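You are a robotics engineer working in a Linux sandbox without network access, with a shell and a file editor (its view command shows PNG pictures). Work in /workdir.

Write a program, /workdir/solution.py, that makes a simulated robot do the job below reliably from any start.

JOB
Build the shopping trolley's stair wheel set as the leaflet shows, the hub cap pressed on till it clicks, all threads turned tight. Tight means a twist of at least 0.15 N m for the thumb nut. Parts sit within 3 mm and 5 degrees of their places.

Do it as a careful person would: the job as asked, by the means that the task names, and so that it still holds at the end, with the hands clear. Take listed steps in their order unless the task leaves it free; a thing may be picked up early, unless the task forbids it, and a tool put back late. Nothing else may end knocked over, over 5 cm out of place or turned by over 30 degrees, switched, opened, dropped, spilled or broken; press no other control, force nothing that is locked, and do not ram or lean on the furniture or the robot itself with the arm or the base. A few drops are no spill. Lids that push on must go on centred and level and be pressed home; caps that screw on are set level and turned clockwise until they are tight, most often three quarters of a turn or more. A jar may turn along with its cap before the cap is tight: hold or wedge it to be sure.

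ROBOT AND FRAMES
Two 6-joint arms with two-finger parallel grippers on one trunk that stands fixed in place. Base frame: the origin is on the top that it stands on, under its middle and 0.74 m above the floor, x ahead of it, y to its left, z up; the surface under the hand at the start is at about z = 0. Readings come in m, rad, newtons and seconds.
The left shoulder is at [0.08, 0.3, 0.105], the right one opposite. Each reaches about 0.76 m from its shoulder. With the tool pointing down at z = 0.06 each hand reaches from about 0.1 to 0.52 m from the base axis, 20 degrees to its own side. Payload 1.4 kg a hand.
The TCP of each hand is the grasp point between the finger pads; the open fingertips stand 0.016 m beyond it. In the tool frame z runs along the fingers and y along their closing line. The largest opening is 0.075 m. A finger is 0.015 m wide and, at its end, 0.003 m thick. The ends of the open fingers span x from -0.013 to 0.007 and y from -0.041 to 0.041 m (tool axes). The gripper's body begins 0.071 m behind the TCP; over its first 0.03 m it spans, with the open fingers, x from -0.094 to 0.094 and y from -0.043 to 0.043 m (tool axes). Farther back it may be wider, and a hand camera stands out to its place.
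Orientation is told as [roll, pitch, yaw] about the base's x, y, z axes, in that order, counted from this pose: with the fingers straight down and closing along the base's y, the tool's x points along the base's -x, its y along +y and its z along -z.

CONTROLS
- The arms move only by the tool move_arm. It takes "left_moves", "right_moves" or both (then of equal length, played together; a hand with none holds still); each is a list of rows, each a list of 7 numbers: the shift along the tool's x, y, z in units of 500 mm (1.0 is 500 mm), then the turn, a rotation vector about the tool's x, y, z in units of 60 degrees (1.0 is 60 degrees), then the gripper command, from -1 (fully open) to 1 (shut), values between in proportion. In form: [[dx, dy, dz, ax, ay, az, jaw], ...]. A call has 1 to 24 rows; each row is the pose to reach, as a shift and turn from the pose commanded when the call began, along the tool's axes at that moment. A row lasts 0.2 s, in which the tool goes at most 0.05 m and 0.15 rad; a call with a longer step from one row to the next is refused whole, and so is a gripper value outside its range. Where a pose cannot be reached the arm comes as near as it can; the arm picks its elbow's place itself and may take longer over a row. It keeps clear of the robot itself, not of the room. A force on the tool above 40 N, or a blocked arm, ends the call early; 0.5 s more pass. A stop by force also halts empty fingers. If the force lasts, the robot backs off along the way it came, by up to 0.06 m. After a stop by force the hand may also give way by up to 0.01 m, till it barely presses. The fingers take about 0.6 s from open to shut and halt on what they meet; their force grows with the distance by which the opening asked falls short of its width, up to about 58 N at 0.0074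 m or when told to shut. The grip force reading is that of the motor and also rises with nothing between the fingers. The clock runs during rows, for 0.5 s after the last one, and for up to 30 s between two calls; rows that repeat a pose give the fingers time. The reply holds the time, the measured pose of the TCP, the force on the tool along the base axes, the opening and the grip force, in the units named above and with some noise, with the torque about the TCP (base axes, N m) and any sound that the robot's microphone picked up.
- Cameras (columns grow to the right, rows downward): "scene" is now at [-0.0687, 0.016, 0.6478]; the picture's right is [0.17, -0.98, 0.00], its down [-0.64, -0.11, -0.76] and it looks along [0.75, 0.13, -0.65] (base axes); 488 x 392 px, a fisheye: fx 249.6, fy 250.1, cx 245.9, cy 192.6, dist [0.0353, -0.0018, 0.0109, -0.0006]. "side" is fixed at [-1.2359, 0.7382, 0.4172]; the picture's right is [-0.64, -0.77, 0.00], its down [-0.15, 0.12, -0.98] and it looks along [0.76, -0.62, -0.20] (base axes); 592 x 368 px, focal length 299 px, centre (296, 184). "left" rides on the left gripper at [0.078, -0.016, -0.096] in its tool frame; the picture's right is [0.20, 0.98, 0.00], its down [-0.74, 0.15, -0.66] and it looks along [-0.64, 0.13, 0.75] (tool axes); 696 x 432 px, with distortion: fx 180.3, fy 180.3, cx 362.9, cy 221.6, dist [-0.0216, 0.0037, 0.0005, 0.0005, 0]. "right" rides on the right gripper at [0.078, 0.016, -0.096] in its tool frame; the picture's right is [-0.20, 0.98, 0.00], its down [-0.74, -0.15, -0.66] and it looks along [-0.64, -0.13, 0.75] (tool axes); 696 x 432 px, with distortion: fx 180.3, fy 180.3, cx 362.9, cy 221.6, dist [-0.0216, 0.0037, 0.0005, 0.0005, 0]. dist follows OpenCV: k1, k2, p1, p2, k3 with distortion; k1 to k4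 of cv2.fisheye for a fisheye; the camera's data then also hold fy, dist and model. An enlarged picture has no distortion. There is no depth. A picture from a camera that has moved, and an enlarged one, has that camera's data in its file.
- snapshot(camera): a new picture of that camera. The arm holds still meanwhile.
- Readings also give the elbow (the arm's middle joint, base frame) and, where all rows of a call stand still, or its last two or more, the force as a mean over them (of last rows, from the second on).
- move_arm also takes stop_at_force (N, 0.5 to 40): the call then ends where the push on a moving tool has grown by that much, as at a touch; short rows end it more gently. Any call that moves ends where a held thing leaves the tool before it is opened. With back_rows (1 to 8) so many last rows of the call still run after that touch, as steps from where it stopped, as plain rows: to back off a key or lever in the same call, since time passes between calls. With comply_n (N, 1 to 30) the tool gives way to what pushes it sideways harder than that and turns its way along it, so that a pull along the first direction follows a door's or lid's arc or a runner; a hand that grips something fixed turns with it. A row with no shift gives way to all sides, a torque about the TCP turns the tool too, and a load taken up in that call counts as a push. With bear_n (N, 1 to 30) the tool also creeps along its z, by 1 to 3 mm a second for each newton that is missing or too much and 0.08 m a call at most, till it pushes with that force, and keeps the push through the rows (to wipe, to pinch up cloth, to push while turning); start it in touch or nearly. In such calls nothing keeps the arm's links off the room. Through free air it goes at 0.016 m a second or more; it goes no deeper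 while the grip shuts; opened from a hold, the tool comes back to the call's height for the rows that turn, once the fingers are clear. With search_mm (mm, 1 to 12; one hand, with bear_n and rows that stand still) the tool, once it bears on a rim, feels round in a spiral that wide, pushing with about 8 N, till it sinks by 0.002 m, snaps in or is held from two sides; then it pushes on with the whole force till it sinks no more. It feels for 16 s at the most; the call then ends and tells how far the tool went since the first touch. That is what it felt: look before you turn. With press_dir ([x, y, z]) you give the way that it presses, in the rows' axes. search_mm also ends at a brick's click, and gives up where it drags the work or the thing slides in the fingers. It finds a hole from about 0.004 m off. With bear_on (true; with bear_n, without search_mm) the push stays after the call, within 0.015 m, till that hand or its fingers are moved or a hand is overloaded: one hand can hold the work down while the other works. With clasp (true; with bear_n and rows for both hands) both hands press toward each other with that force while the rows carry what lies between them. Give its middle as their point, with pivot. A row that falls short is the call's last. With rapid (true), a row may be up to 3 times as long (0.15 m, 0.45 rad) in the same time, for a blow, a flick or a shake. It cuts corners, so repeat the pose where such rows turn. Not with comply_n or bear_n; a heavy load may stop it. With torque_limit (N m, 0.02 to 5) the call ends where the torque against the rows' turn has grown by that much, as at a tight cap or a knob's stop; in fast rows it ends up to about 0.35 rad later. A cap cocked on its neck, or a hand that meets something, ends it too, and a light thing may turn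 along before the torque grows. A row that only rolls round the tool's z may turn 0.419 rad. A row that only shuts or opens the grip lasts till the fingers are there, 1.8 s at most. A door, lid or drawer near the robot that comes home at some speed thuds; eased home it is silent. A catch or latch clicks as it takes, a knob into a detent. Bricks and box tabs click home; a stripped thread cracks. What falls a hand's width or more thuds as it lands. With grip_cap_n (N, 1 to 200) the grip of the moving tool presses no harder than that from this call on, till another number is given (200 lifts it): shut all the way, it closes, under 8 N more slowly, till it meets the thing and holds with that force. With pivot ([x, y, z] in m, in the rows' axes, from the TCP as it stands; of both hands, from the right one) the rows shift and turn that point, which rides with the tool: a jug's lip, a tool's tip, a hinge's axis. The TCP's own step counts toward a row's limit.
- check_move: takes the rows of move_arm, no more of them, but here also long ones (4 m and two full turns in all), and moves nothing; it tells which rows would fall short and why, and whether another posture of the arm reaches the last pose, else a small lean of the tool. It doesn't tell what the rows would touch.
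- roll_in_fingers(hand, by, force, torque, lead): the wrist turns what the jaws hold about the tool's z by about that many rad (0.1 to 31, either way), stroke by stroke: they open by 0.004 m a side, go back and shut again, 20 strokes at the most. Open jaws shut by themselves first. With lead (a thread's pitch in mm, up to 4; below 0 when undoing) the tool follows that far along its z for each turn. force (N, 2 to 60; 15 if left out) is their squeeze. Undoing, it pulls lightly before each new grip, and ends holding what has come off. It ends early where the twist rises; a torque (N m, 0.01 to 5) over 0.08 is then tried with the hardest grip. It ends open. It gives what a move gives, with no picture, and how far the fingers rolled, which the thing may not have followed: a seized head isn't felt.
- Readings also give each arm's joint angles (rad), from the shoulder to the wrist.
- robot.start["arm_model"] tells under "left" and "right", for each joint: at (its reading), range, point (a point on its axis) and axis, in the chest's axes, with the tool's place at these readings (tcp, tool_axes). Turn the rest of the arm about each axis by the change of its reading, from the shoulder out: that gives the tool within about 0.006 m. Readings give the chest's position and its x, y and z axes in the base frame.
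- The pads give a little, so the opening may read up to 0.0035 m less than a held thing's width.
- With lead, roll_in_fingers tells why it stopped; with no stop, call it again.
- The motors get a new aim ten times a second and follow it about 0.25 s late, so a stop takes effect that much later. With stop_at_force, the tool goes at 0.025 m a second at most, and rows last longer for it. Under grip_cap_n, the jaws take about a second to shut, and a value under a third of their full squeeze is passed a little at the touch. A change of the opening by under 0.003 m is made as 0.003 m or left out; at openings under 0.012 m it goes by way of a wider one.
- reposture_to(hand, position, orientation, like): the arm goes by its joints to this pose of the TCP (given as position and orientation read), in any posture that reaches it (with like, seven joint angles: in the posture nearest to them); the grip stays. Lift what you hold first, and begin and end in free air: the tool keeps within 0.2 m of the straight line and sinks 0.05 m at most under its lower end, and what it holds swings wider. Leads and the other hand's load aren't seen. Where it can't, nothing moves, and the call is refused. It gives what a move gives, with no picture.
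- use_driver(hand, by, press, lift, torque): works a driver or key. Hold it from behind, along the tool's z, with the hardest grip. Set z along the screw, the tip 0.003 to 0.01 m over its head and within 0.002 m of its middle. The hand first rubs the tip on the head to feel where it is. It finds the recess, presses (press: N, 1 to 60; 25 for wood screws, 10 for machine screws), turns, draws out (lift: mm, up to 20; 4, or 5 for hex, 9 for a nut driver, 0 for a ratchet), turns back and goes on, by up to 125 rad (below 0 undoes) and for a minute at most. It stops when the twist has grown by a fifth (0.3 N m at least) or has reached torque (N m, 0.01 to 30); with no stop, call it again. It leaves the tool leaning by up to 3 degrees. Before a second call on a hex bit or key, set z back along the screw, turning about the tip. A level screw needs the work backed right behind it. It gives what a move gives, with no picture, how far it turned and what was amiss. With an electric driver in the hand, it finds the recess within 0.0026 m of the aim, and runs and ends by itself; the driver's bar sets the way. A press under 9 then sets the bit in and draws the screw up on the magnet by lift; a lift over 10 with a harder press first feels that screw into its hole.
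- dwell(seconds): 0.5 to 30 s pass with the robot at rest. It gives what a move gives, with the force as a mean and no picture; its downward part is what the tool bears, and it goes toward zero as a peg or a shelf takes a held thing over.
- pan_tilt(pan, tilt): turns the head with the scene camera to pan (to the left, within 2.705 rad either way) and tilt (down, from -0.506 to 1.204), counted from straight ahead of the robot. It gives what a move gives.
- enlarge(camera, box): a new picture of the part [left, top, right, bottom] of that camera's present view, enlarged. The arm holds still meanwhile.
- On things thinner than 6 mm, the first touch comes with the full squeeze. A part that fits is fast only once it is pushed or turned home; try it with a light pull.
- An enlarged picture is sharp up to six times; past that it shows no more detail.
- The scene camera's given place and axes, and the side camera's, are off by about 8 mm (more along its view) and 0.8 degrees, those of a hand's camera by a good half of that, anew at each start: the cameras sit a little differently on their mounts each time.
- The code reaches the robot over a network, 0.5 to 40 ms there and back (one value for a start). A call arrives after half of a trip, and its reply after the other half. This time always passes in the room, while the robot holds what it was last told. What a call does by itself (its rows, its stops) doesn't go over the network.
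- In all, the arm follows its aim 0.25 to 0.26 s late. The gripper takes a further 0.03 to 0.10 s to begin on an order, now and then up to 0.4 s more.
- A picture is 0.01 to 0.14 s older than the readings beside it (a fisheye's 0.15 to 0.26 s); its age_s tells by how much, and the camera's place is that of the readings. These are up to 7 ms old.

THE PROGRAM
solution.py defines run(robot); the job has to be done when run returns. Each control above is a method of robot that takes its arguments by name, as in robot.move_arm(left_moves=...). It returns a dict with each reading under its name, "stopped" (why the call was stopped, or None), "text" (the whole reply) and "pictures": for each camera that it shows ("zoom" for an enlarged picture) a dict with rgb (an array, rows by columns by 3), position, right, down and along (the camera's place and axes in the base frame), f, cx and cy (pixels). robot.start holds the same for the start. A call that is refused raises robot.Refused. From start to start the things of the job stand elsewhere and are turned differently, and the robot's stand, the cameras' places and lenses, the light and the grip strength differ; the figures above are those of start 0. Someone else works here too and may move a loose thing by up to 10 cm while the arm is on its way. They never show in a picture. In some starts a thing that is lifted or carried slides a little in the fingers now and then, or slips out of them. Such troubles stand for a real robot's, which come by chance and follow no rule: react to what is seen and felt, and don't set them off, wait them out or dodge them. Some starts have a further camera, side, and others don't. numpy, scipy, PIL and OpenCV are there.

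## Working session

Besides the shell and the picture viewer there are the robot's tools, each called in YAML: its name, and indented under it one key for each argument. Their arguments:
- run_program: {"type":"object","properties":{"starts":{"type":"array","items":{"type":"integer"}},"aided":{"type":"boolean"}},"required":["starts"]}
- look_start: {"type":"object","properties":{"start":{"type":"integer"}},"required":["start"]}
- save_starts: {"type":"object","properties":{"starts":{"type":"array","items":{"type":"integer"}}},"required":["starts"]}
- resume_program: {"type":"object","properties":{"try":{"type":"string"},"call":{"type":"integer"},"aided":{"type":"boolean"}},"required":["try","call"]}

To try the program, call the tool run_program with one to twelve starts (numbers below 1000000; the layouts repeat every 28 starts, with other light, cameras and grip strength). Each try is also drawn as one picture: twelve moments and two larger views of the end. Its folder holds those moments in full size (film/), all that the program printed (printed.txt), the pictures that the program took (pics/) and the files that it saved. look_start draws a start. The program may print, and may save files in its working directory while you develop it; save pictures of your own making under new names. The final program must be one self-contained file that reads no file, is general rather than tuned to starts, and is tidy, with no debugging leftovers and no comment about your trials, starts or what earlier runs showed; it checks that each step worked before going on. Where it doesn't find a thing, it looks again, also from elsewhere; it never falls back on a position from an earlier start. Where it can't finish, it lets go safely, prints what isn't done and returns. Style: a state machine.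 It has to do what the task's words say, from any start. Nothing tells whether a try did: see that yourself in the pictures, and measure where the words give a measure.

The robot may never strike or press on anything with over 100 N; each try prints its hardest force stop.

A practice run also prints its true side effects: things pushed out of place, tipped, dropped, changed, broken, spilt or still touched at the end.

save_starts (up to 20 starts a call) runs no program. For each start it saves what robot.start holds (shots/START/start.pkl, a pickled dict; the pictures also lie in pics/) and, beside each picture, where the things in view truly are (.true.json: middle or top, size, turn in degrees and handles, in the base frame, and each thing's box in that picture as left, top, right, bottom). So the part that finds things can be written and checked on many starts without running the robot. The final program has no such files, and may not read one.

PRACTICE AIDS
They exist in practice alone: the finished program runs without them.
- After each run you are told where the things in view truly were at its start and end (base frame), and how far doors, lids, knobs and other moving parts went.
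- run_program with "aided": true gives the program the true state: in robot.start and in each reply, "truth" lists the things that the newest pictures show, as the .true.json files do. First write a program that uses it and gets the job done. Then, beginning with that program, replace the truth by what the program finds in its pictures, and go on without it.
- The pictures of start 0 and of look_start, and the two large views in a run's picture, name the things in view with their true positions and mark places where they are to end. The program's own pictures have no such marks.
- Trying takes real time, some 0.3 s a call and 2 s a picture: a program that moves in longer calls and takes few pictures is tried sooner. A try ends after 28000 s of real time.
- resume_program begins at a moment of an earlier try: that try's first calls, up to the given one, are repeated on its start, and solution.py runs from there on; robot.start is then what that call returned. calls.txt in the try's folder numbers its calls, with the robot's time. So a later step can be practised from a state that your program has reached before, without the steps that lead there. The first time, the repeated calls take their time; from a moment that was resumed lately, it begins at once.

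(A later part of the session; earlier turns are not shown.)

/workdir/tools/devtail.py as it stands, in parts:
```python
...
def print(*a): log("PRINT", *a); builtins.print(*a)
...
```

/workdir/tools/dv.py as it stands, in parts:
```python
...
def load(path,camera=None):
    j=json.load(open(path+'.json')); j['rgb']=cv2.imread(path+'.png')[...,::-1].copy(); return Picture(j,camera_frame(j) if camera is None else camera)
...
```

```bash
cd /workdir; cat src/40_arm.py
```

```text
# ---------------------------------------------------------------------------------------------
# The robot
# ---------------------------------------------------------------------------------------------

class Rig:
    """The robot, with its latest readings and its cameras."""

    def __init__(self, robot):
        self.robot, self.readings = robot, robot.start
        self.lenses = {name: dict(data, size=np.array(np.shape(data["rgb"])[1::-1]), rgb=None)
                       for name, data in robot.start["pictures"].items()}

    def call(self, control, **arguments):
        try:
            reply = getattr(self.robot, control)(**arguments)
        except self.robot.Refused as refusal:
            raise Trouble(f"{control} was refused: {refusal}") from refusal
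        if "left_position" in reply:
            self.readings = reply
        return reply

    def enlarge(self, camera, directions):
        """An enlarged picture that takes in these directions (camera axes), as far as it can."""
        lens = self.lenses[camera]
        aside = norm(directions[:, :2], axis=1, keepdims=True) + 1e-9
        angle = np.minimum(np.arctan2(aside, directions[:, 2:]), 1.15)
        radius = angle if lens.get("model") == "fisheye" else np.tan(angle)
        radius = radius * (1 + lens["dist"][0] * radius ** 2 + lens["dist"][1] * radius ** 4)
        pixels = directions[:, :2] / aside * radius * lens["f"] + (lens["cx"], lens["cy"])
        low, high = np.clip([pixels.min(0), pixels.max(0)], 0, lens["size"])
        shape = lens["size"] if camera != "scene" else np.full(2, lens["size"].min())
        half = shape / 2 * np.clip(((high - low) / shape).max(), 1 / 6, 1)
        middle = np.clip((low + high) / 2, half, lens["size"] - half)
        box = [int(round(value)) for value in np.r_[middle - half, middle + half]]
        return self.call("enlarge", camera=camera, box=box)["pictures"]["zoom"]


Sighting = namedtuple("Sighting", "joints read thing seen doubt")
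Sighting.__doc__ = """A thing on the table as the hand's camera saw it, for the calibration."""


class Arm:
    """One arm. Poses are true ones, unless named 'read': as the motors tell them."""
    USED = [0, 1, 3, 4, 5, 6]
    STIFFNESS = np.array([80, 80, 80, 10, 10, 6.5])     # N m per rad
    OPEN = 75.0
    CRUISE = 128.0
    # The errors: six joint offsets, the base's tilt about x and y, the shoulder's sag with reach,
    # and an offset of the tool.
    ERROR_MEAN = np.r_[np.zeros(7), -0.9 * DEG, np.zeros(7)]
    ERROR_SPREAD = np.r_[np.array([0.7, 2, 2, 3, 3, 3, 0.4, 0.4, 0.3]) * DEG, 1, 1, 1,
                         np.full(3, 0.25 * DEG)]

    def __init__(self, rig, hand):
        self.rig, self.hand = rig, hand
        start = rig.readings
        model, chest = start["arm_model"][hand], np.eye(4)
        chest[:3, :3] = np.array(start["chest axes"]).T
        chest[:3, 3] = 1000 * np.array(start["chest position"])
        self.zero = np.array(model["at"])[self.USED]
        self.limits = np.array(model["range"])[self.USED].T
        self.points = carry(chest, 1000 * np.array(model["point"])[self.USED])
        self.axes = np.array(model["axis"])[self.USED] @ chest[:3, :3].T
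        self.axes /= norm(self.axes, axis=1, keepdims=True)
        self.tool_at_zero = chest @ frame(1000 * np.array(model["tcp"]), Rotation.from_matrix(
            np.array(model["tool_axes"]).T).as_rotvec())
        self.base = self.points[0, :2]
        self.read_mount = inv(self.read) @ camera_frame(start["pictures"][hand])
        self.mount = self.read_mount
        self.error, self.sightings, self.calibrated = self.ERROR_MEAN, [], False
        self.aim, self.asked_opening = self.read, self.OPEN

    # -- readings

    def reading(self, name):
        return np.array(self.rig.readings[f"{self.hand}_{name}"], float)

    @property
    def read(self):
        spin = Rotation.from_euler("xyz", self.reading("orientation")).as_rotvec()
        return frame(1000 * self.reading("position"), spin) @ FINGERS_DOWN

    @property
    def joints(self):
        return self.reading("joint angles")[self.USED]

    @property
    def opening(self):
        return 1000 * float(self.reading("gripper_width"))

    @property
    def tool(self):
        return self.correction(self.joints) @ self.read

    @property
    def push(self):
        """How hard the tool presses down. It grows by about 0.8 N for each mm that the aim sinks
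        under a tool that is held up."""
        return self.reading("wrist_force")[2]

    # -- kinematics

    def chain(self, joints):
        """The tool's frame, and the frames of the links."""
        turns = frame(spin=self.axes * (joints - self.zero)[:, None])
        turns[:, :3, 3] = self.points - np.einsum("kij,kj->ki", turns[:, :3, :3], self.points)
        links = [HOME]
        for turn in turns:
            links.append(links[-1] @ turn)
        return links[-1] @ self.tool_at_zero, np.array(links[:-1])

    def correction(self, joints, error=None):
        """What turns the read pose into the true one, at these joint angles."""
        error = self.error if error is None else error
        read = self.chain(joints)[0]
        bent = joints + error[:6]
        bent[1] += error[8] * (norm(read[:2, 3] - self.base) - 280) / 100
        foot = frame(self.points[0])
        return (foot @ frame(spin=(error[6], error[7], 0)) @ inv(foot) @ self.chain(bent)[0]
                @ offset(error[9:]) @ inv(read))

    def slopes(self, joints):
        """The tool's frame, and how it shifts and turns with each joint."""
        tool, links = self.chain(joints)
        axes = np.einsum("kij,kj->ki", links[:, :3, :3], self.axes)
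        points = np.einsum("kij,kj->ki", links[:, :3, :3], self.points) + links[:, :3, 3]
        return tool, np.cross(axes, tool[:3, 3] - points), axes

    def solve(self, read, joints=None):
        """The joint angles that come nearest to a read pose, and by how many mm they miss it."""
        if joints is None:
            joints = np.array([heading(read[:2, 3] - self.base) * self.axes[0, 2],
                               0.3, 1.6, 1.2, np.pi / 2, 0])
        for _ in range(40):
            tool, shifts, turns = self.slopes(joints)
            miss = np.r_[read[:3, 3] - tool[:3, 3], 200 * offset_of(read @ inv(tool))[3:]]
            if norm(miss) < 0.02:
                break
            slope = np.c_[shifts, 200 * turns].T
            change = np.linalg.solve(slope.T @ slope + 20 * np.eye(6), slope.T @ miss)
            change *= min(1, 0.5 / np.abs(change).max())
            joints = np.clip(joints + change, self.limits[0] + 0.03, self.limits[1] - 0.03)
        return joints, norm(miss)

    def read_for(self, pose):
        """The read pose at which the tool truly stands at this pose, with its joint angles and
        by how much they miss."""
        read, joints = pose, None
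        for _ in range(3):
            joints, miss = self.solve(read, joints)
            read = inv(self.correction(joints)) @ pose
        return read, joints, miss

    def bearing_down(self, pose, force, moment=(0, 0, 0)):
        """The aim with which the soft joints, held at this pose, exert this force (N) and this
        moment (N m)."""
        read, joints, _ = self.read_for(pose)
        tool, shifts, turns = self.slopes(joints)
        bent = joints + (shifts @ force / 1000 + turns @ moment) / self.STIFFNESS
        return self.chain(bent)[0] @ inv(tool) @ read

    def reaches(self, pose):
        _, joints, miss = self.read_for(pose)
        return miss < 0.5 and joints[2] > 0.45

    def accepts(self, poses):
        """Asks the robot whether the arm gets to these poses without meeting the robot itself."""
        rows = self.rows_for([self.read_for(pose)[0] for pose in poses])
        return "every row" in self.rig.call("check_move", **{f"{self.hand}_moves": rows})["text"]

    def bearing(self, pose):
        return heading(pose[:2, 3] - self.base)

    # -- moving

    def rows_for(self, reads):
        units = np.r_[[500] * 3, [np.pi / 3] * 3]
        jaw = float(np.clip(1 - 2 * self.asked_opening / self.OPEN, -1, 1))
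        return [[*(offset_of(inv(self.aim) @ read) / units).round(7).tolist(), jaw]
                for read in reads]

    def play(self, reads, **options):
        """Runs through read poses, one a row."""
        for first in range(0, len(reads), 24):
            part = reads[first:first + 24]
            reply = self.rig.call("move_arm", **{f"{self.hand}_moves": self.rows_for(part)},
                                  **options)
            self.aim = part[-1]
            if reply["stopped"] or "out of reach" in reply["text"]:
                self.aim = self.read
                raise Trouble(f"the {self.hand} arm stopped short: {reply['stopped'] or 'reach'}")
        return reply

    @staticmethod
    def paced(way, pace):
        """Rows along a way of poses, at most pace mm apart, starting and ending gently."""
        steps = [offset_of(inv(a) @ b) for a, b in zip(way, way[1:])]
        marks = np.cumsum([0] + [max(norm(s[:3]) / pace, norm(s[3:]) / 0.11, 1e-6) for s in steps])
        count = int(np.ceil(1.25 * marks[-1]))
        share = np.arange(1, count + 1) / count
        share -= 0.25 * np.sin(2 * np.pi * share) / (2 * np.pi)
        places = np.interp(share * marks[-1], marks, np.arange(len(way)))
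        legs = np.minimum(places.astype(int), len(way) - 2)
        return [between(way[leg], way[leg + 1], place - leg) for leg, place in zip(legs, places)]

    def move(self, pose, pace=20.0, **options):
        """Goes straight to a pose."""
        read = self.read_for(pose)[0]
        return self.play(self.paced([self.aim, read], pace) + [read], **options)

    def aloft(self, pose):
        """The pose at cruising height above this one, leaning outward if the reach needs it."""
        high = raised(pose, max(0.0, self.CRUISE - pose[2, 3]))
        outward = (pose[:2, 3] - self.base) / norm(pose[:2, 3] - self.base)
        for lean in np.arange(0, 50, 4) * DEG:
            leaning = high.copy()
            leaning[:3, :3] = (frame(spin=lean * np.cross((*outward, 0), (0, 0, 1))) @ high)[:3, :3]
            if self.reaches(leaning):
                return leaning
        raise Trouble("the place is out of reach")

    def travel(self, goal):
        """Rises to cruising height, swings round the arm's base and sinks to the goal."""
        here = self.correction(self.joints) @ self.aim
        ends = [self.aloft(here), self.aloft(goal)]
        bearings = [self.bearing(end) for end in ends]
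        near, far = (frame(spin=(0, 0, -bearing)) @ frame((*-self.base, 0)) @ end
                     for bearing, end in zip(bearings, ends))
        way, sweep = [ends[0]], bearings[1] - bearings[0]
        for share in np.linspace(0, 1, 3 + int(abs(sweep) / 0.25))[1:-1]:
            via = between(near, far, share)
            via[0, 3] = max(via[0, 3], 190.0) if abs(sweep) > 0.2 else via[0, 3]
            way.append(frame((*self.base, 0), (0, 0, bearings[0] + share * sweep)) @ via)
        reads = [self.read_for(pose)[0] for pose in way + [ends[1], goal]]
        self.play(self.paced([self.aim] + reads, 30.0) + reads[-1:])
        if norm(self.tool[:3, 3] - goal[:3, 3]) > 12:
            raise Trouble(f"the {self.hand} hand did not get to its place")

    def nudge(self, pose, gain=1.0, sink=0.0):
        """Shifts the aim by what the tool still lacks to a pose, since soft joints trail it, and
        lowers it by sink."""
        read, wanted = self.read, inv(self.correction(self.joints)) @ pose
        aim = raised(self.aim @ offset(gain * offset_of(inv(read) @ wanted)), -sink)
        return self.play(self.paced([self.aim, aim], 6.0) + [aim])

    def settle(self, pose, within=0.5, tries=6):
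        """Nudges the tool in free air until it stands at a pose."""
        for _ in range(tries):
            lack = pose[:3, 3] - self.tool[:3, 3]
            turn = norm(offset_of(inv(self.tool) @ pose)[3:])
            if norm(lack[:2]) < within and abs(lack[2]) < 1.5 * within and turn < 0.5 * DEG:
                break
            self.nudge(pose, 0.9)

    def relieve(self):
        """Takes the push off the tool."""
        for _ in range(4):
            if self.push > 4:
                self.play([raised(self.aim, self.push * share) for share in (0.4, 0.8, 1.0)])

    def jaws(self, opening, **options):
        self.asked_opening = opening
        return self.play([self.aim], **options)

    # -- seeing

    def look(self, points, border=6.0):
        """An enlarged picture of these points and of the border round them."""
        local = carry(inv(self.tool @ self.mount), points)
        corners = border * np.array([(-1, -1, 0), (-1, 1, 0), (1, -1, 0), (1, 1, 0)])
        data = self.rig.enlarge(self.hand, (local[:, None] + corners).reshape(-1, 3))
        read = camera_frame(data) @ inv(self.read_mount)
        picture = Picture(data, self.correction(self.joints) @ read @ self.mount)
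        picture.read, picture.tool = read, picture.camera @ inv(self.mount)
        picture.fingers = [(Fingers(self.opening), picture.tool)]
        return picture

    def calibrate_mount(self):
        """Finds where the camera truly sits, from the open fingers."""
        picture = self.look(carry(self.tool, [(7, y, z) for y in (-55, 55) for z in (15, -30)]), 10)
        picture.camera = self.read_mount
        found = fit([picture], [(Fingers(self.opening), HOME)], HOME,
                    [8, 8, 8, 0.3 * DEG, 0.3 * DEG, 0.3 * DEG], [12, 12, 16, 0, 0, 0],
                    pivot=self.read_mount)
        if found.match < 0.6:
            return False
        self.mount = inv(found.pose) @ self.read_mount
        return True

    def calibrate_joints(self):
        """Fits the arm's errors so that all sightings of a thing show it at one place on the
        table."""
        play = np.diag(np.square(np.r_[0.35, 0.35, 0.3, np.array([0.15, 0.15, 0.1]) * DEG]))
        weights = [inv(np.linalg.cholesky(one.doubt + play)) for one in self.sightings]
        things = list({id(one.thing): one.thing for one in self.sightings}.values())
        groups = [[id(thing) for thing in things].index(id(one.thing)) for one in self.sightings]
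        count = len(self.error)

        def poses(values):
            return [thing.pose @ frame((x, y, 0), (0, 0, yaw * DEG))
                    for thing, (x, y, yaw) in zip(things, values[count:].reshape(-1, 3))]

        def misses(values):
            error, places = self.ERROR_MEAN + values[:count] * self.ERROR_SPREAD, poses(values)
            return np.concatenate([values[:count], values[count:] / 100] + [
                weight @ offset_of(inv(places[group]) @ self.correction(one.joints, error)
                                   @ one.read @ self.mount @ one.seen)
                for one, weight, group in zip(self.sightings, weights, groups)])

        start = np.r_[(self.error - self.ERROR_MEAN) / self.ERROR_SPREAD, np.zeros(3 * len(things))]
        result = least_squares(misses, start, loss="soft_l1", f_scale=3, max_nfev=15)
        self.error = self.ERROR_MEAN + result.x[:count] * self.ERROR_SPREAD
        for thing, pose in zip(things, poses(result.x)):
            thing.pose = pose
        return np.sqrt(np.mean(result.fun[len(start):] ** 2))
```

```bash
cd /workdir; cat src/70_job.py; cat tools/devtail.py tools/build.py tools/x_truth.py
```

```text
# ---------------------------------------------------------------------------------------------
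# The job, as a state machine: each state returns the next one
# ---------------------------------------------------------------------------------------------

TURNS = (0, 0.3, -0.3, 0.6, -0.6, 0.9, -0.9, 1.25, -1.25, 1.6, -1.6)
LEANS = np.array([0, 6, 12, 18, 24, 30, 36]) * DEG


def grip_pose(thing, yaw, lean):
    """The tool's pose for taking a thing."""
    half = (thing.kind.height - thing.kind.tips) / 2
    pinch = carry(thing.pose, (0, 0, thing.kind.tips + half * np.cos(lean) + 6.5 * np.sin(lean)))
    return tool_pose(pinch, yaw, lean) @ frame((-0.5, 0, half - Fingers.tip))


class Job:
    def __init__(self, robot):
        self.rig = Rig(robot)
        self.arms = [Arm(self.rig, hand) for hand in ("left", "right")]
        self.arm = self.axle = self.part = self.held = None
        self.loose = []
        self.steps = [(kind, seat) for kind in LEAFLET[1:] for seat in kind.seats]
        self.tries = 0

    def run(self, state):
        for _ in range(400):
            state = self.step(state)
            if state is None:
                break

    def step(self, state):
        return state()

    # -- seeing

    def hiders(self, picture, thing):
        """All that may stand between the camera and a thing."""
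        pieces = list(picture.fingers)
        for other in self.loose + [self.axle]:
            if other is self.part and self.held is not None:
                other.pose = picture.tool @ self.held
            if other is not thing and apart(other.pose, thing.pose) < 200:
                pieces += other.placed
        return pieces

    def sight(self, thing, slack):
        """Measures a thing that stands on the table within slack mm of its known place."""
        turn = 0.01 if thing.kind.round else max(1.5, slack / 2)
        guess = level(thing.pose, thing.kind.stand)
        picture = self.arm.look(extent(thing.placed), slack + 4)
        reach = six_of(slack, 0, 0, 0 if thing.kind.round else turn)
        found = fit([picture], thing.body, guess, six_of(slack, 0.4, 0.3, turn), reach,
                    hiders=self.hiders(picture, thing))
        if found.match > 0.4:
            thing.pose = found.pose
        return picture

    def sight_held(self):
        """Measures how the part lies in the fingers."""
        arm, part = self.arm, self.part
        guess = arm.tool @ self.held
        picture = arm.look(extent(placed(part.body, guess)), 8)
        pivot = picture.tool @ frame((0, 0, 10))
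        turn = 0.01 if part.kind.round else 2
        free = fit([picture], part.body, picture.tool @ self.held,
                   [3.0, 0.5, 3.0, 0.7 * DEG, 5 * DEG, turn * DEG], [4, 0, 5, 0, 0, 0],
                   pivot=pivot, hiders=picture.fingers)
        found = fit([picture], part.body, picture.tool @ self.held,
                    [1.0, 0.5, 0.15, 0.5 * DEG, 1.5 * DEG, turn * DEG], [3, 2, 0, 0, 0, 0],
                    pivot=pivot, hiders=picture.fingers)
        if found.match > 0.5:
            self.held = inv(picture.tool) @ found.pose
        return found

    # -- planning

    def view_pose(self, thing, turn=0.0, lean=0.0, height=Arm.CRUISE, ahead=0.0):
        bearing = self.arm.bearing(thing.pose)
        place = carry(frame((*thing.pose[:2, 3], height), (0, 0, bearing + turn)), (ahead, 0, 0))
        return tool_pose(place, bearing + turn, lean)

    def has_room(self, pose, rise):
        """Whether the open hand can sink to a pose from rise mm above it, with some play."""
        arm = self.arm
        others = [piece for thing in self.loose + [self.axle] if thing is not self.part
                  for piece in thing.placed]
        hand = carry(pose, Fingers(self.part.kind.width + 18).hull())
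        if (hand[:, 2].min() < 1.5 or inside(others, hand, 3).any()
                or not arm.reaches(pose) or not arm.reaches(raised(pose, rise))):
            return False
        inward = frame(np.r_[8 * (arm.base - pose[:2, 3]) / norm(arm.base - pose[:2, 3]), -6])
        return arm.accepts([arm.aloft(pose), raised(pose, rise), pose, inward @ pose])

    def seat_pose(self, held, yaw, height):
        """The tool's pose that holds the part upright over its seat, its foot at this height."""
        kind, seat = self.steps[0]
        mouth = self.axle.pose @ raised(seat, kind.entry - seat[2, 3])
        upright = level(mouth, mouth[2, 3] + height - kind.entry)
        lack = yaw - heading(-(upright @ inv(held))[:, 0])
        if not kind.round:
            lack = THIRD * np.round(lack / THIRD)
        return upright @ frame(spin=(0, 0, lack)) @ inv(held)

    def plan_seating(self, held):
        """The hand's yaw for putting on a part that it holds so; None if there is none."""
        kind, seat = self.steps[0]
        for turn in TURNS if kind.round else (0, 1.0, -1.0):
            yaw = self.arm.bearing(self.axle.pose @ seat) + turn
            if self.has_room(self.seat_pose(held, yaw, seat[2, 3]), kind.entry + 8 - seat[2, 3]):
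                return yaw
        return None

    def plan_grip(self):
        """The hand's yaw and lean for taking the part."""
        arm, part = self.arm, self.part
        for lean, turn in product(LEANS, TURNS):
            yaw = arm.bearing(part.pose) + turn
            pose = grip_pose(part, yaw, lean)
            if self.has_room(pose, 35) and (
                    part.kind.round or self.plan_seating(inv(pose) @ part.pose) is not None):
                return yaw, lean
        raise Trouble(f"there is no room to take the {part.kind.name}")

    def on_axis(self, height):
        return self.seat_pose(self.held, self.yaw, height)

    def foot(self):
        """How far the held part's foot is off its seat's axis, and its height."""
        lack = inv(self.on_axis(0) @ self.held) @ self.arm.tool @ self.held
        turn = 0 if self.part.kind.round else abs(heading(lack[:, 0])) * Star.arm
        log("foot", six(lack), "push %.1f" % self.arm.push)
        return norm(lack[:2, 3]) + 0.5 * turn, lack[2, 3]

    def sink(self, step):
        """Lowers the aim by a step, keeping the part on its axis. Tells the foot's new height."""
        self.arm.nudge(self.on_axis(self.foot()[1]), 0.6, step)
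        return self.foot()[1]

    # -- states

    def survey(self):
        raise NotImplementedError

    def calibrate(self):
        arm = self.arm
        outer = next(thing for thing in self.loose if thing.kind is OUTER_PLATE)
        views = [(outer, 0, 10, 128, 0), (outer, 0.8, 10, 128, 0), (outer, -0.8, 10, 128, 0),
                 (outer, 0, 30, 110, 50), (outer, 0, 0, 70, -30), (self.axle, 0, 0, 120, 10),
                 (self.axle, 1.0, 0, 110, 10), (self.axle, -1.0, 0, 110, 10),
                 (self.axle, 0, 25, 128, 40)]
        for thing, turn, lean, height, ahead in views:
            pose = self.view_pose(thing, turn, lean * DEG, height, ahead)
            arm.travel(pose if arm.reaches(pose) else arm.aloft(pose))
            if not arm.calibrated:
                arm.calibrated = arm.calibrate_mount()
            slack = (35, 25, 15, 12)[len(arm.sightings)] if len(arm.sightings) < 4 else 10
            picture = arm.look(extent(thing.placed), slack + 10)
            found = fit([picture], thing.body, thing.pose, six_of(slack, slack / 3, slack / 8, 5),
                        six_of(slack, 0, 0, 8), hiders=picture.fingers)
            if found.match > 0.6:
                arm.sightings.append(Sighting(arm.joints, picture.read, thing,
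                                              inv(picture.camera) @ found.pose, found.doubt))
                log("calibration", arm.calibrate_joints(), arm.error[:9] / DEG, arm.error[9:12])
        return self.choose_part

    def choose_part(self):
        if not self.steps:
            return None
        self.part = next(thing for thing in self.loose if thing.kind is self.steps[0][0])
        self.tries = 0
        return self.approach

    def approach(self):
        arm, part = self.arm, self.part
        self.grip = self.plan_grip()
        arm.asked_opening = part.kind.width + 18
        over = part.kind.height - part.kind.tips
        arm.travel(raised(grip_pose(part, *self.grip), over + 20))
        self.sight(part, 20)
        arm.move(raised(grip_pose(part, *self.grip), over + 5))
        arm.settle(raised(grip_pose(part, *self.grip), over + 5), 1.0)
        self.sight(part, 3)
        return self.grasp

    def grasp(self):
        arm, part = self.arm, self.part
        pose = grip_pose(part, *self.grip)
        arm.move(pose, 8.0)
        arm.settle(pose, 0.6)
        log("grip lack", six(inv(arm.tool) @ pose))
        arm.jaws(0, grip_cap_n=30)
        self.held = inv(arm.tool) @ part.pose
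        log("held", six(self.held))
        self.sight_held()
        arm.move(raised(arm.tool, 35), 6.0)
        self.sight_held()
        log("held", six(self.held))
        return self.bring

    def bring(self):
        arm, (kind, seat) = self.arm, self.steps[0]
        self.yaw = self.plan_seating(self.held)
        log("turn", self.yaw - arm.bearing(self.axle.pose @ seat))
        arm.travel(self.on_axis(max(kind.entry + 8, 72) if kind is not SPACER_TUBE else 30))
        self.sight(self.axle, 8)
        return self.align

    def align(self):
        arm, kind = self.arm, self.part.kind
        self.sight_held()
        for _ in range(14):
            off, height = self.foot()
            if off < 0.7 and height < kind.entry + 3.5:
                break
            wanted = max(kind.entry + 2, height - 12) if off < 3 else max(height, kind.entry + 2)
            arm.nudge(self.on_axis(wanted), 0.8)
            self.sight(self.axle, 2)
        return self.enter

    def enter(self):
        """Lowers the part until it is on its pin or stands on it."""
        arm, kind = self.arm, self.part.kind
        height, free = self.foot()[1], max(arm.push, 0)
        for _ in range(10):
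            if height < kind.entry - 3 or arm.push > free + 6:
                break
            height = self.sink(2.5)
        if kind in (THUMB_NUT, HUB_CAP):
            return self.screw if kind is THUMB_NUT else self.press
        if height < kind.entry - 3:
            return self.push_home
        log("BLOCKED")
        self.tries += 1
        if self.tries > 3:
            raise Trouble("blocked")
        arm.relieve()
        arm.nudge(self.on_axis(height + 4))
        self.sight(self.axle, 2)
        return self.align

    def push_home(self):
        arm, (kind, seat) = self.arm, self.steps[0]
        left = self.foot()[1] - seat[2, 3]
        for _ in range(30):
            if arm.push > (30 if left > 1.2 else 10):
                break
            left = self.sink(8 if left > 8 and arm.push < 24 else 4) - seat[2, 3]
        arm.relieve()
        self.sight_held()
        self.sight(self.axle, 2)
        if self.foot()[1] - seat[2, 3] > 2.5:
            raise Trouble("not home")
        return self.release

    def screw(self):
        return None

    def press(self):
        return None

    def release(self):
        arm = self.arm
        arm.jaws(self.part.kind.width + 12)
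        self.held = None
        arm.move(raised(arm.tool, 30), 10.0)
        return self.inspect

    def inspect(self):
        """Measures how the part sits on the axle plate."""
        part, axle, seat = self.part, self.axle, self.steps[0][1]
        part.pose = axle.pose @ seat
        picture = self.sight(axle, 3)
        turn = 0.01 if part.kind.round else 0.5
        found = fit([picture], part.body, axle.pose @ seat, six_of(0.6, 1.0, 1.0, turn),
                    six_of(1.5, 3, 0, 0), hiders=self.hiders(picture, part))
        log("SITS", six(inv(axle.pose @ seat) @ found.pose))
        self.loose.remove(part)
        self.steps.pop(0)
        part.pose = inv(axle.pose) @ found.pose
        axle.carried.append(part)
        show_truth(next(n for n, k in _NAMES.items() if k is part.kind), "axle plate")
        return self.choose_part


def run(robot):
    job = Job(robot)
    job.run(job.survey)



# ======================= DEV TAIL =======================
import pickle, io, base64, zlib, time, builtins, traceback, sys
np.set_printoptions(precision=2, suppress=True, linewidth=220)
_LOG = open("dev.txt", "w")
class _D: n = 0; t = 0.0; truth = {}; ck = {}; pics = 0; job = None; save = True; last = None
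def log(*a): builtins.print(f"[{_D.n} {_D.t:.0f}s]", *a, file=_LOG, flush=True)
def print(*a): log("PRINT", *a); builtins.print(*a)
def six(p): return offset_of(p) * [1, 1, 1, 1 / DEG, 1 / DEG, 1 / DEG]
class _Spent(BaseException): pass
DEV_BUDGET = 300; DEV_MINUTES = 25; _T0 = time.time(); _D.used = 0
class _Proxy:
    def __init__(s, robot): s.r = robot; s.start = robot.start; s.Refused = robot.Refused
    def __getattr__(s, name):
        def call(**k):
            _D.used += 1
            if _D.used > DEV_BUDGET or time.time() - _T0 > 60 * DEV_MINUTES: raise _Spent("dev budget spent")
            _D.n += 1
            try: r = getattr(s.r, name)(**k)
            except s.Refused as e: log("REFUSED", name, e); raise
            _D.t = r.get("t", _D.t); _D.last = r
            if r.get("pictures") and "truth" in r: _D.truth = r["truth"]
            if name == "check_move":
                if "every row" not in r["text"]: log("  check:", r["text"][:200].replace("\n", " | "))
            elif "left_position" in r:
                h = k.get("hand") or ("right" if "right_moves" in k else "left")
                o = {a: b for a, b in k.items() if not a.endswith("_moves")}
                rows = k.get(h + "_moves")
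                extra = [l for l in r["text"].split("\n") if l and "joints allow" not in l and not l.startswith(("t:", "left_", "right_", "chest", "head", "truth"))]
                log("   ", name, len(rows) if rows else "", o or "", np.array(r[h + "_position"]) * 1000, "F", r[h + "_wrist_force"], "M", r[h + "_ft_torque"], "w", round(r[h + "_gripper_width"] * 1000, 1), r[h + "_grip_force"], r["stopped"] or "", " | ".join(extra)[:400])
            return r
        return call
def _overlay(p, body, pose, hiders):
    im = np.ascontiguousarray(np.clip(p.rgb[..., ::-1], 0, 255).astype(np.uint8))
    P, Tn = visible_edges(placed(body, pose), p.eye, hiders); ok = p.shows(p.project(P)); P, Tn = P[ok], Tn[ok]
    if len(P):
        uv = p.project(P); sc = p.scale(P.mean(0)); g, w = p.nearest_edges(uv, p.normals(P, Tn), max(2, 0.4 * sc))
        for a, gg, ww in zip(uv, g, w): cv2.circle(im, tuple(np.round(a * 16).astype(int)), 18, (0, 255, 0) if ww > 0.3 and abs(gg) < max(1, 0.2 * sc) else (255, 0, 255), -1, cv2.LINE_AA, 4)
    return im
_fit = fit
_FITS = []
def fit(pictures, body, guess, spread, reach=None, pivot=None, hiders=()):
    r = _fit(pictures, body, guess, spread, reach, pivot, hiders)
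    pv = guess if pivot is None else pivot
    who = sys._getframe(1).f_code.co_name + "<" + sys._getframe(2).f_code.co_name
    if _D.save and hasattr(pictures[0], "read"):
        _D.pics += 1
        log("  fit", _D.pics, who, "match %.2f n %d" % (r.match, r.count), "step", six(inv(pv) @ r.pose @ inv(guess) @ pv), "sd", np.sqrt(np.diag(r.doubt)) * [1, 1, 1, 57, 57, 57])
        cv2.imwrite(f"fit{_D.pics:03d}_c{_D.n}.jpg", _overlay(pictures[0], body, r.pose, hiders), [cv2.IMWRITE_JPEG_QUALITY, 80])
        _FITS.append(dict(k=_D.pics, call=_D.n, who=who, camera=pictures[0].camera, body=body, guess=guess, spread=spread, reach=reach, pivot=pivot, hiders=hiders, pose=r.pose, tool=getattr(pictures[0], "tool", None)))
    return r
class _Pk(pickle.Pickler):
    def persistent_id(s, o):
        if isinstance(o, _Proxy): return "@robot"
        return s.names.get(id(o))
def _dumps(o):
    b = io.BytesIO(); p = _Pk(b); G = globals()
    p.names = {id(v): k for k, v in G.items() if not k.startswith("_") and (isinstance(v, (Kind, Lathe)) or isinstance(v, type) and v.__module__ == Kind.__module__)}
    p.dump(o); return zlib.compress(b.getvalue())
def _loads(b, robot):
    u = pickle.Unpickler(io.BytesIO(zlib.decompress(b)))
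    class U(pickle.Unpickler):
        def persistent_load(s, k): return robot if k == "@robot" else globals()[k]
    return U(io.BytesIO(zlib.decompress(b))).load()
_step = Job.step
def _dev_step(self, state):
    keep = self.rig.readings
    self.rig.readings = {k: v for k, v in keep.items() if k not in ("pictures", "truth")}
    _D.ck[_D.n] = _dumps((self, state.__name__, _D.n))
    self.rig.readings = keep
    log("STATE", state.__name__, self.part.kind.name if getattr(self, "part", None) else "")
    return _step(self, state)
Job.step = _dev_step
_NAMES = {"axle plate": AXLE_PLATE, "spacer tube": SPACER_TUBE, "brass bush": BRASS_BUSH, "trolley wheel": TROLLEY_WHEEL, "outer plate": OUTER_PLATE, "thumb nut": THUMB_NUT, "hub cap": HUB_CAP}
def truth_things(truth):
    out = []
    for t in truth:
        k = _NAMES.get(t["name"])
        if k:
            c = 1000 * np.array(t["centre"]); yaw = (t["yaw"] + 90) * DEG
            if not k.round: c[:2] -= 15 * np.array([np.cos(yaw), np.sin(yaw)])
            out.append(Thing(k, frame((c[0], c[1], 1000 * t["foot_top_z"][0]), (0, 0, yaw))))
    return out
def show_truth(*names):
    for t in _D.truth:
        if t["name"] in names: log("  TRUTH", t["name"], t["centre"], "yaw", t["yaw"], "tilt", t["tilt"], t["foot_top_z"])
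def run(robot):
    P = _Proxy(robot); _D.truth = robot.start.get("truth", [])
    try:
        if RESUME:
            job, name, _D.n = _loads(base64.b64decode(RESUME), P); job.rig.readings = robot.start if "left_position" in robot.start else job.rig.readings
            _D.job = job; job.run(getattr(job, globals().get("RESUME_STATE", name)))
        else:
            _D.job = job = Job(P); job.run(job.survey)
    except (Exception, _Spent):
        log(traceback.format_exc()); builtins.print(traceback.format_exc()[-900:])
    finally:
        pickle.dump(_D.ck, open("ckpt.pkl", "wb")); open("fits.bin", "wb").write(_dumps(_FITS))
        log("cpu", time.process_time(), "real", time.time() - _T0, "calls", _D.used)
"""build.py final | dev [extra.py ...] [--resume RUN CALL]"""
import sys,glob,base64,pickle,zlib,os
os.chdir('/workdir')
src=''.join(open(f).read() for f in sorted(glob.glob('src/*.py')))
open('core.py','w').write(src)
a=sys.argv[1:]
if a and a[0]=='final': open('solution.py','w').write(src.rstrip()+'\n')
elif a:
    out=src+open('tools/devtail.py').read(); state='None'
    if '--resume' in a:
        i=a.index('--resume'); ck=pickle.load(open(a[i+1]+'/ckpt.pkl','rb')); state=repr(base64.b64encode(ck[int(a[i+2])]).decode()); a=a[:i]
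    out+=f'\nRESUME={state}\n'
    for f in a[1:]: out+='\n'+open(f).read()
    open('solution.py','w').write(out)
    compile(out,'solution.py','exec')
def _survey(self):
    things = truth_things(_D.truth); rng = np.random.default_rng(1)
    for t in things: t.pose = frame((*rng.normal(0, 3, 2), 0)) @ t.pose
    self.axle = next(t for t in things if t.kind is AXLE_PLATE); self.loose = [t for t in things if t is not self.axle]
    self.arm = min(self.arms, key=lambda a: norm(a.base - self.axle.pose[:2, 3]))
    return self.calibrate
_survey.__name__ = "survey"; Job.survey = _survey
_look = Arm.look
def _look2(self, points, border=6.0):
    p = _look(self, points, border); job = _D.job
    mine = [t for t in job.loose if not (t is job.part and job.held is not None)]
    for t in truth_things(_D.truth):
        same = [m for m in mine if m.kind is t.kind]
        if same and abs(t.pose[2, 3] - t.kind.stand) < 2 and t.kind in (OUTER_PLATE, HUB_CAP, SPACER_TUBE) and apart(same[0].pose, t.pose) > 20 and apart(t.pose, job.axle.pose) > 30:
            log("MOVED", t.kind.name); same[0].pose = t.pose
    return p
Arm.look = _look2
```

View /workdir/start0/pics/000_scene.png

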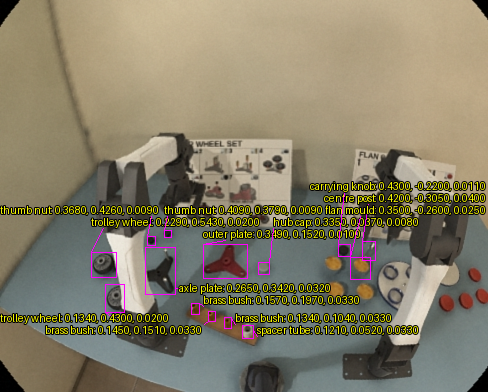

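```bash
cd /workdir; cat tools/layouts.py tools/tiles.py; cat /tmp/e1.py /tmp/e3.py /tmp/e4.py; ls runs | tail -30; cat /tmp/x2.py
```

```text
import json,glob,numpy as np
def layout(n):
    seen={}
    for f in glob.glob(f'/workdir/shots/{n}/pics/*.true.json'):
        for t in json.load(open(f))['things']: seen[(t['name'],tuple(t['centre']))]=t
    out=[]
    for t in seen.values():
        c=1000*np.array(t['centre']); yaw=np.radians(t['yaw']+90)
        if t['name'] in('axle plate','outer plate'): c[:2]-=15*np.array([np.cos(yaw),np.sin(yaw)])
        out.append(dict(name=t['name'],xy=c[:2],yaw=yaw,size=1000*np.array(t['size']),z=1000*np.array(t['foot_top_z'])))
    return out
if __name__=='__main__':
    import cv2
    ims=[]
    for n in range(28):
        im=np.full((200,420,3),235,np.uint8); P=lambda p:(int(210-p[1]*0.28),int(185-p[0]*0.28))
        for b in(300,-300): cv2.circle(im,P((60,b)),10,(0,0,0),-1)
        for t in layout(n):
            col={'axle plate':(0,0,0),'outer plate':(0,0,220),'trolley wheel':(90,90,90),'thumb nut':(200,0,0),'hub cap':(0,170,0),'brass bush':(0,160,220),'spacer tube':(160,0,160)}.get(t['name'],(0,200,255))
            if 'plate' in t['name'] and t['name'] in('axle plate','outer plate'):
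                for k in range(3):
                    a=t['yaw']+k*2.094; cv2.line(im,P(t['xy']),P(t['xy']+60*np.array([np.cos(a),np.sin(a)])),col,7)
            else: cv2.circle(im,P(t['xy']),max(2,int(t['size'][0]*0.14)),col,-1)
        cv2.putText(im,str(n),(4,16),0,0.6,(0,0,0),1); cv2.rectangle(im,(0,0),(419,199),(0,0,0),1); ims.append(im)
    cv2.imwrite('/workdir/view/a.png',np.vstack([np.hstack(ims[i:i+4]) for i in range(0,28,4)]))
import sys,json,glob; sys.path.insert(0,'/workdir'); sys.path.insert(0,'/workdir/tools')
from core import *
from layouts import layout
KINDS={"axle plate":AXLE_PLATE,"spacer tube":SPACER_TUBE,"brass bush":BRASS_BUSH,"trolley wheel":TROLLEY_WHEEL,"outer plate":OUTER_PLATE,"thumb nut":THUMB_NUT,"hub cap":HUB_CAP}
def tiles(run,n=None):
    out=[]
    for f in sorted(glob.glob(f'{run}/pics/*zoom.png'))[:n]:
        d=json.load(open(f[:-3]+'json')); d['rgb']=cv2.imread(f)[...,::-1]
        if d['rgb'].shape[:2]==(488,488): out.append(Picture(d,camera_frame(d)))
    return out
def truth(start):
    return [Thing(KINDS[t['name']],frame((*t['xy'],t['z'][0]),(0,0,t['yaw']))) for t in layout(start%28) if t['name'] in KINDS]
import sys,time,pickle; sys.path.insert(0,'/workdir/tools')
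from tiles import *
R=[]
for s in map(int,sys.argv[2:]):
    P=tiles(f'/workdir/runs/023_start{s}'); F=detect(P,LEAFLET); T=truth(s)
    for x,f,a,g,c in F:
        d=min((apart(x.pose,t.pose),i) for i,t in enumerate(T) if t.kind is x.kind)
        R.append((s,x.kind.name,d[0],d[1],f.match,f.count,a,g,c,x.pose[:2,3]))
pickle.dump(R,open(sys.argv[1],'wb'))
import pickle,numpy as np
np.set_printoptions(precision=2,suppress=True,linewidth=200)
R=pickle.load(open('/tmp/r1','rb'))+pickle.load(open('/tmp/r2','rb'))
for k in dict.fromkeys(r[1] for r in R):
    best={}
    for r in R:
        if r[1]==k and r[2]<36 and r[4]>best.get((r[0],r[3]),(0,)*5)[4]: best[r[0],r[3]]=r
    B=list(best.values()); G=[b for b in B if b[4]>0.6]
    print(k,len(B),'match',np.sort([b[4] for b in B])[:7],'ans',np.sort([b[6] for b in G])[:4],'ground',np.sort([b[7] for b in G])[:4],'\n     tint',np.mean([b[8] for b in G],0),np.std([b[8] for b in G],0))
    for r in sorted([r for r in R if r[1]==k and r[2]>=36],key=lambda r:-r[4]-r[6])[:3]: print('      false',r[0],np.array(r[4:8]),r[8],r[9].round())
import sys; sys.path.insert(0,'/workdir/tools')
from tiles import *
ims=[]
for s in (28,29,30,31,32,36,48):
    P=tiles(f'/workdir/runs/023_start{s}'); V=[plan_view(p,0) for p in P]
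    table=np.median(np.concatenate([a[b&(np.abs(TABLE[...,0]-270)<200)] for a,b in V]),axis=0)
    bare=np.max([likeness(a-table,BARE)*b for a,b in V],0); seen=np.max([b for a,b in V],0)
    im=np.dstack([bare>0.2,bare>0.2,np.where(seen,bare>0.2,1)]).astype(np.uint8)*200
    for t in truth(s): cv2.circle(im,(int((t.pose[1,3]+750)/3),int(t.pose[0,3]/3)),2,(0,255,0),-1)
    im[int(500/3),::4]=(255,0,0)
    ims.append(im[::-1,::-1])
ims.append(0*ims[0])
cv2.imwrite('/workdir/view/a.png',np.vstack([np.hstack(ims[i:i+3]) if i<6 else np.hstack(ims[6:]+[ims[-1]]) for i in (0,3,6)]))
004_start0
005_start0
006_start0
007_start0
007_start17
007_start3
008_start0
009_start0
010_start0
011_start0
012_start0
012_start31
013_start0
014_start0
015_start5
016_start5
017_start5
018_start5
019_start5
020_start5
021_start5
022_start5
023_start28
023_start29
023_start30
023_start31
023_start32
023_start36
023_start45
023_start48
DEV_BUDGET=750; DEV_MINUTES=30
```

```bash
cd /workdir; python3 tools/layouts.py; python3 - <<'E'
import json
d=json.load(open('shots/0/pics/000_scene.true.json'))
for t in d['things']: print(t['name'],t['centre'],t['size'])
print([k for k in d if k!='things'])
E
tail -5 runs/015_start5/dev.txt | cut -c1-200; grep STATE runs/015_start5/dev.txt | awk '{printf "%s%s %s %s; ", $1,$2,$4,$5}' | cut -c1-2500
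```

```text
axle plate [0.265, 0.342, 0.032] [0.132, 0.117, 0.064]
spacer tube [0.121, 0.052, 0.033] [0.024, 0.024, 0.042]
brass bush [0.157, 0.197, 0.033] [0.014, 0.013, 0.042]
trolley wheel [0.134, 0.43, 0.02] [0.076, 0.076, 0.04]
brass bush [0.145, 0.151, 0.033] [0.014, 0.013, 0.042]
trolley wheel [0.229, 0.543, 0.02] [0.076, 0.076, 0.04]
brass bush [0.134, 0.104, 0.033] [0.014, 0.013, 0.042]
trolley wheel [0.454, 0.572, 0.02] [0.076, 0.076, 0.04]
outer plate [0.349, 0.152, 0.01] [0.131, 0.118, 0.019]
thumb nut [0.409, 0.379, 0.009] [0.026, 0.026, 0.017]
thumb nut [0.368, 0.426, 0.009] [0.026, 0.026, 0.017]
thumb nut [0.328, 0.475, 0.009] [0.026, 0.026, 0.017]
hub cap [0.335, 0.037, 0.008] [0.034, 0.034, 0.016]
centre post [0.42, -0.305, 0.04] [0.025, 0.025, 0.08]
flan mould [0.35, -0.26, 0.025] [0.051, 0.051, 0.05]
carrying knob [0.43, -0.22, 0.011] [0.036, 0.036, 0.022]
['time_s']
[373 363s] foot [ 0.07  0.72 62.66  0.39  0.09 -0.14] push 6.4
[374 364s]     move_arm 2  [305.8 315.1  81.3] F [2.3, 0.2, 8.5] M [0.03, -0.03, -0.06] w 24.9 26.7  
[374 364s] foot [-0.32  0.72 62.58  0.43 -0.04  0.04] push 8.5
[374 364s] STATE screw thumb nut
[374 364s] cpu 36.218562937 real 556.4409465789795 calls 374
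[00s] survey ; [00s] calibrate ; [2038s] choose_part ; [2038s] approach spacer; [2645s] grasp spacer; [3655s] bring spacer; [3960s] align spacer; [4462s] enter spacer; [4664s] push_home spacer; [5369s] release spacer; [5572s] inspect spacer; [5672s] choose_part spacer; [5672s] approach brass; [6278s] grasp brass; [6884s] bring brass; [7187s] align brass; [7891s] enter brass; [8093s] push_home brass; [94105s] release brass; [96108s] inspect brass; [97108s] choose_part brass; [97108s] approach brass; [103114s] grasp brass; [109121s] bring brass; [112125s] align brass; [117128s] enter brass; [120130s] push_home brass; [133142s] release brass; [135145s] inspect brass; [136145s] choose_part brass; [136145s] approach brass; [142152s] grasp brass; [152162s] bring brass; [155165s] align brass; [162169s] enter brass; [164171s] push_home brass; [177182s] release brass; [179185s] inspect brass; [180185s] choose_part brass; [180185s] approach wheel; [187192s] grasp wheel; [194200s] bring wheel; [197202s] align wheel; [204207s] enter wheel; [207210s] push_home wheel; [218219s] release wheel; [220222s] inspect wheel; [221222s] choose_part wheel; [221222s] approach wheel; [227230s] grasp wheel; [234237s] bring wheel; [237240s] align wheel; [252250s] enter wheel; [254252s] push_home wheel; [265262s] release wheel; [267265s] inspect wheel; [268265s] choose_part wheel; [268265s] approach wheel; [274271s] grasp wheel; [281278s] bring wheel; [284283s] align wheel; [291288s] enter wheel; [295292s] push_home wheel; [306301s] release wheel; [308304s] inspect wheel; [309304s] choose_part wheel; [309304s] approach outer; [317311s] grasp outer; [323318s] bring outer; [326322s] align outer; [331325s] enter outer; [334328s] push_home outer; [342334s] release outer; [344337s] inspect outer; [345337s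] choose_part outer; [345337s] approach thumb; [353345s] grasp thumb; [359352s] bring thumb; [362354s] align thumb; [369359s] enter thumb; [374364s] screw thumb; 
```

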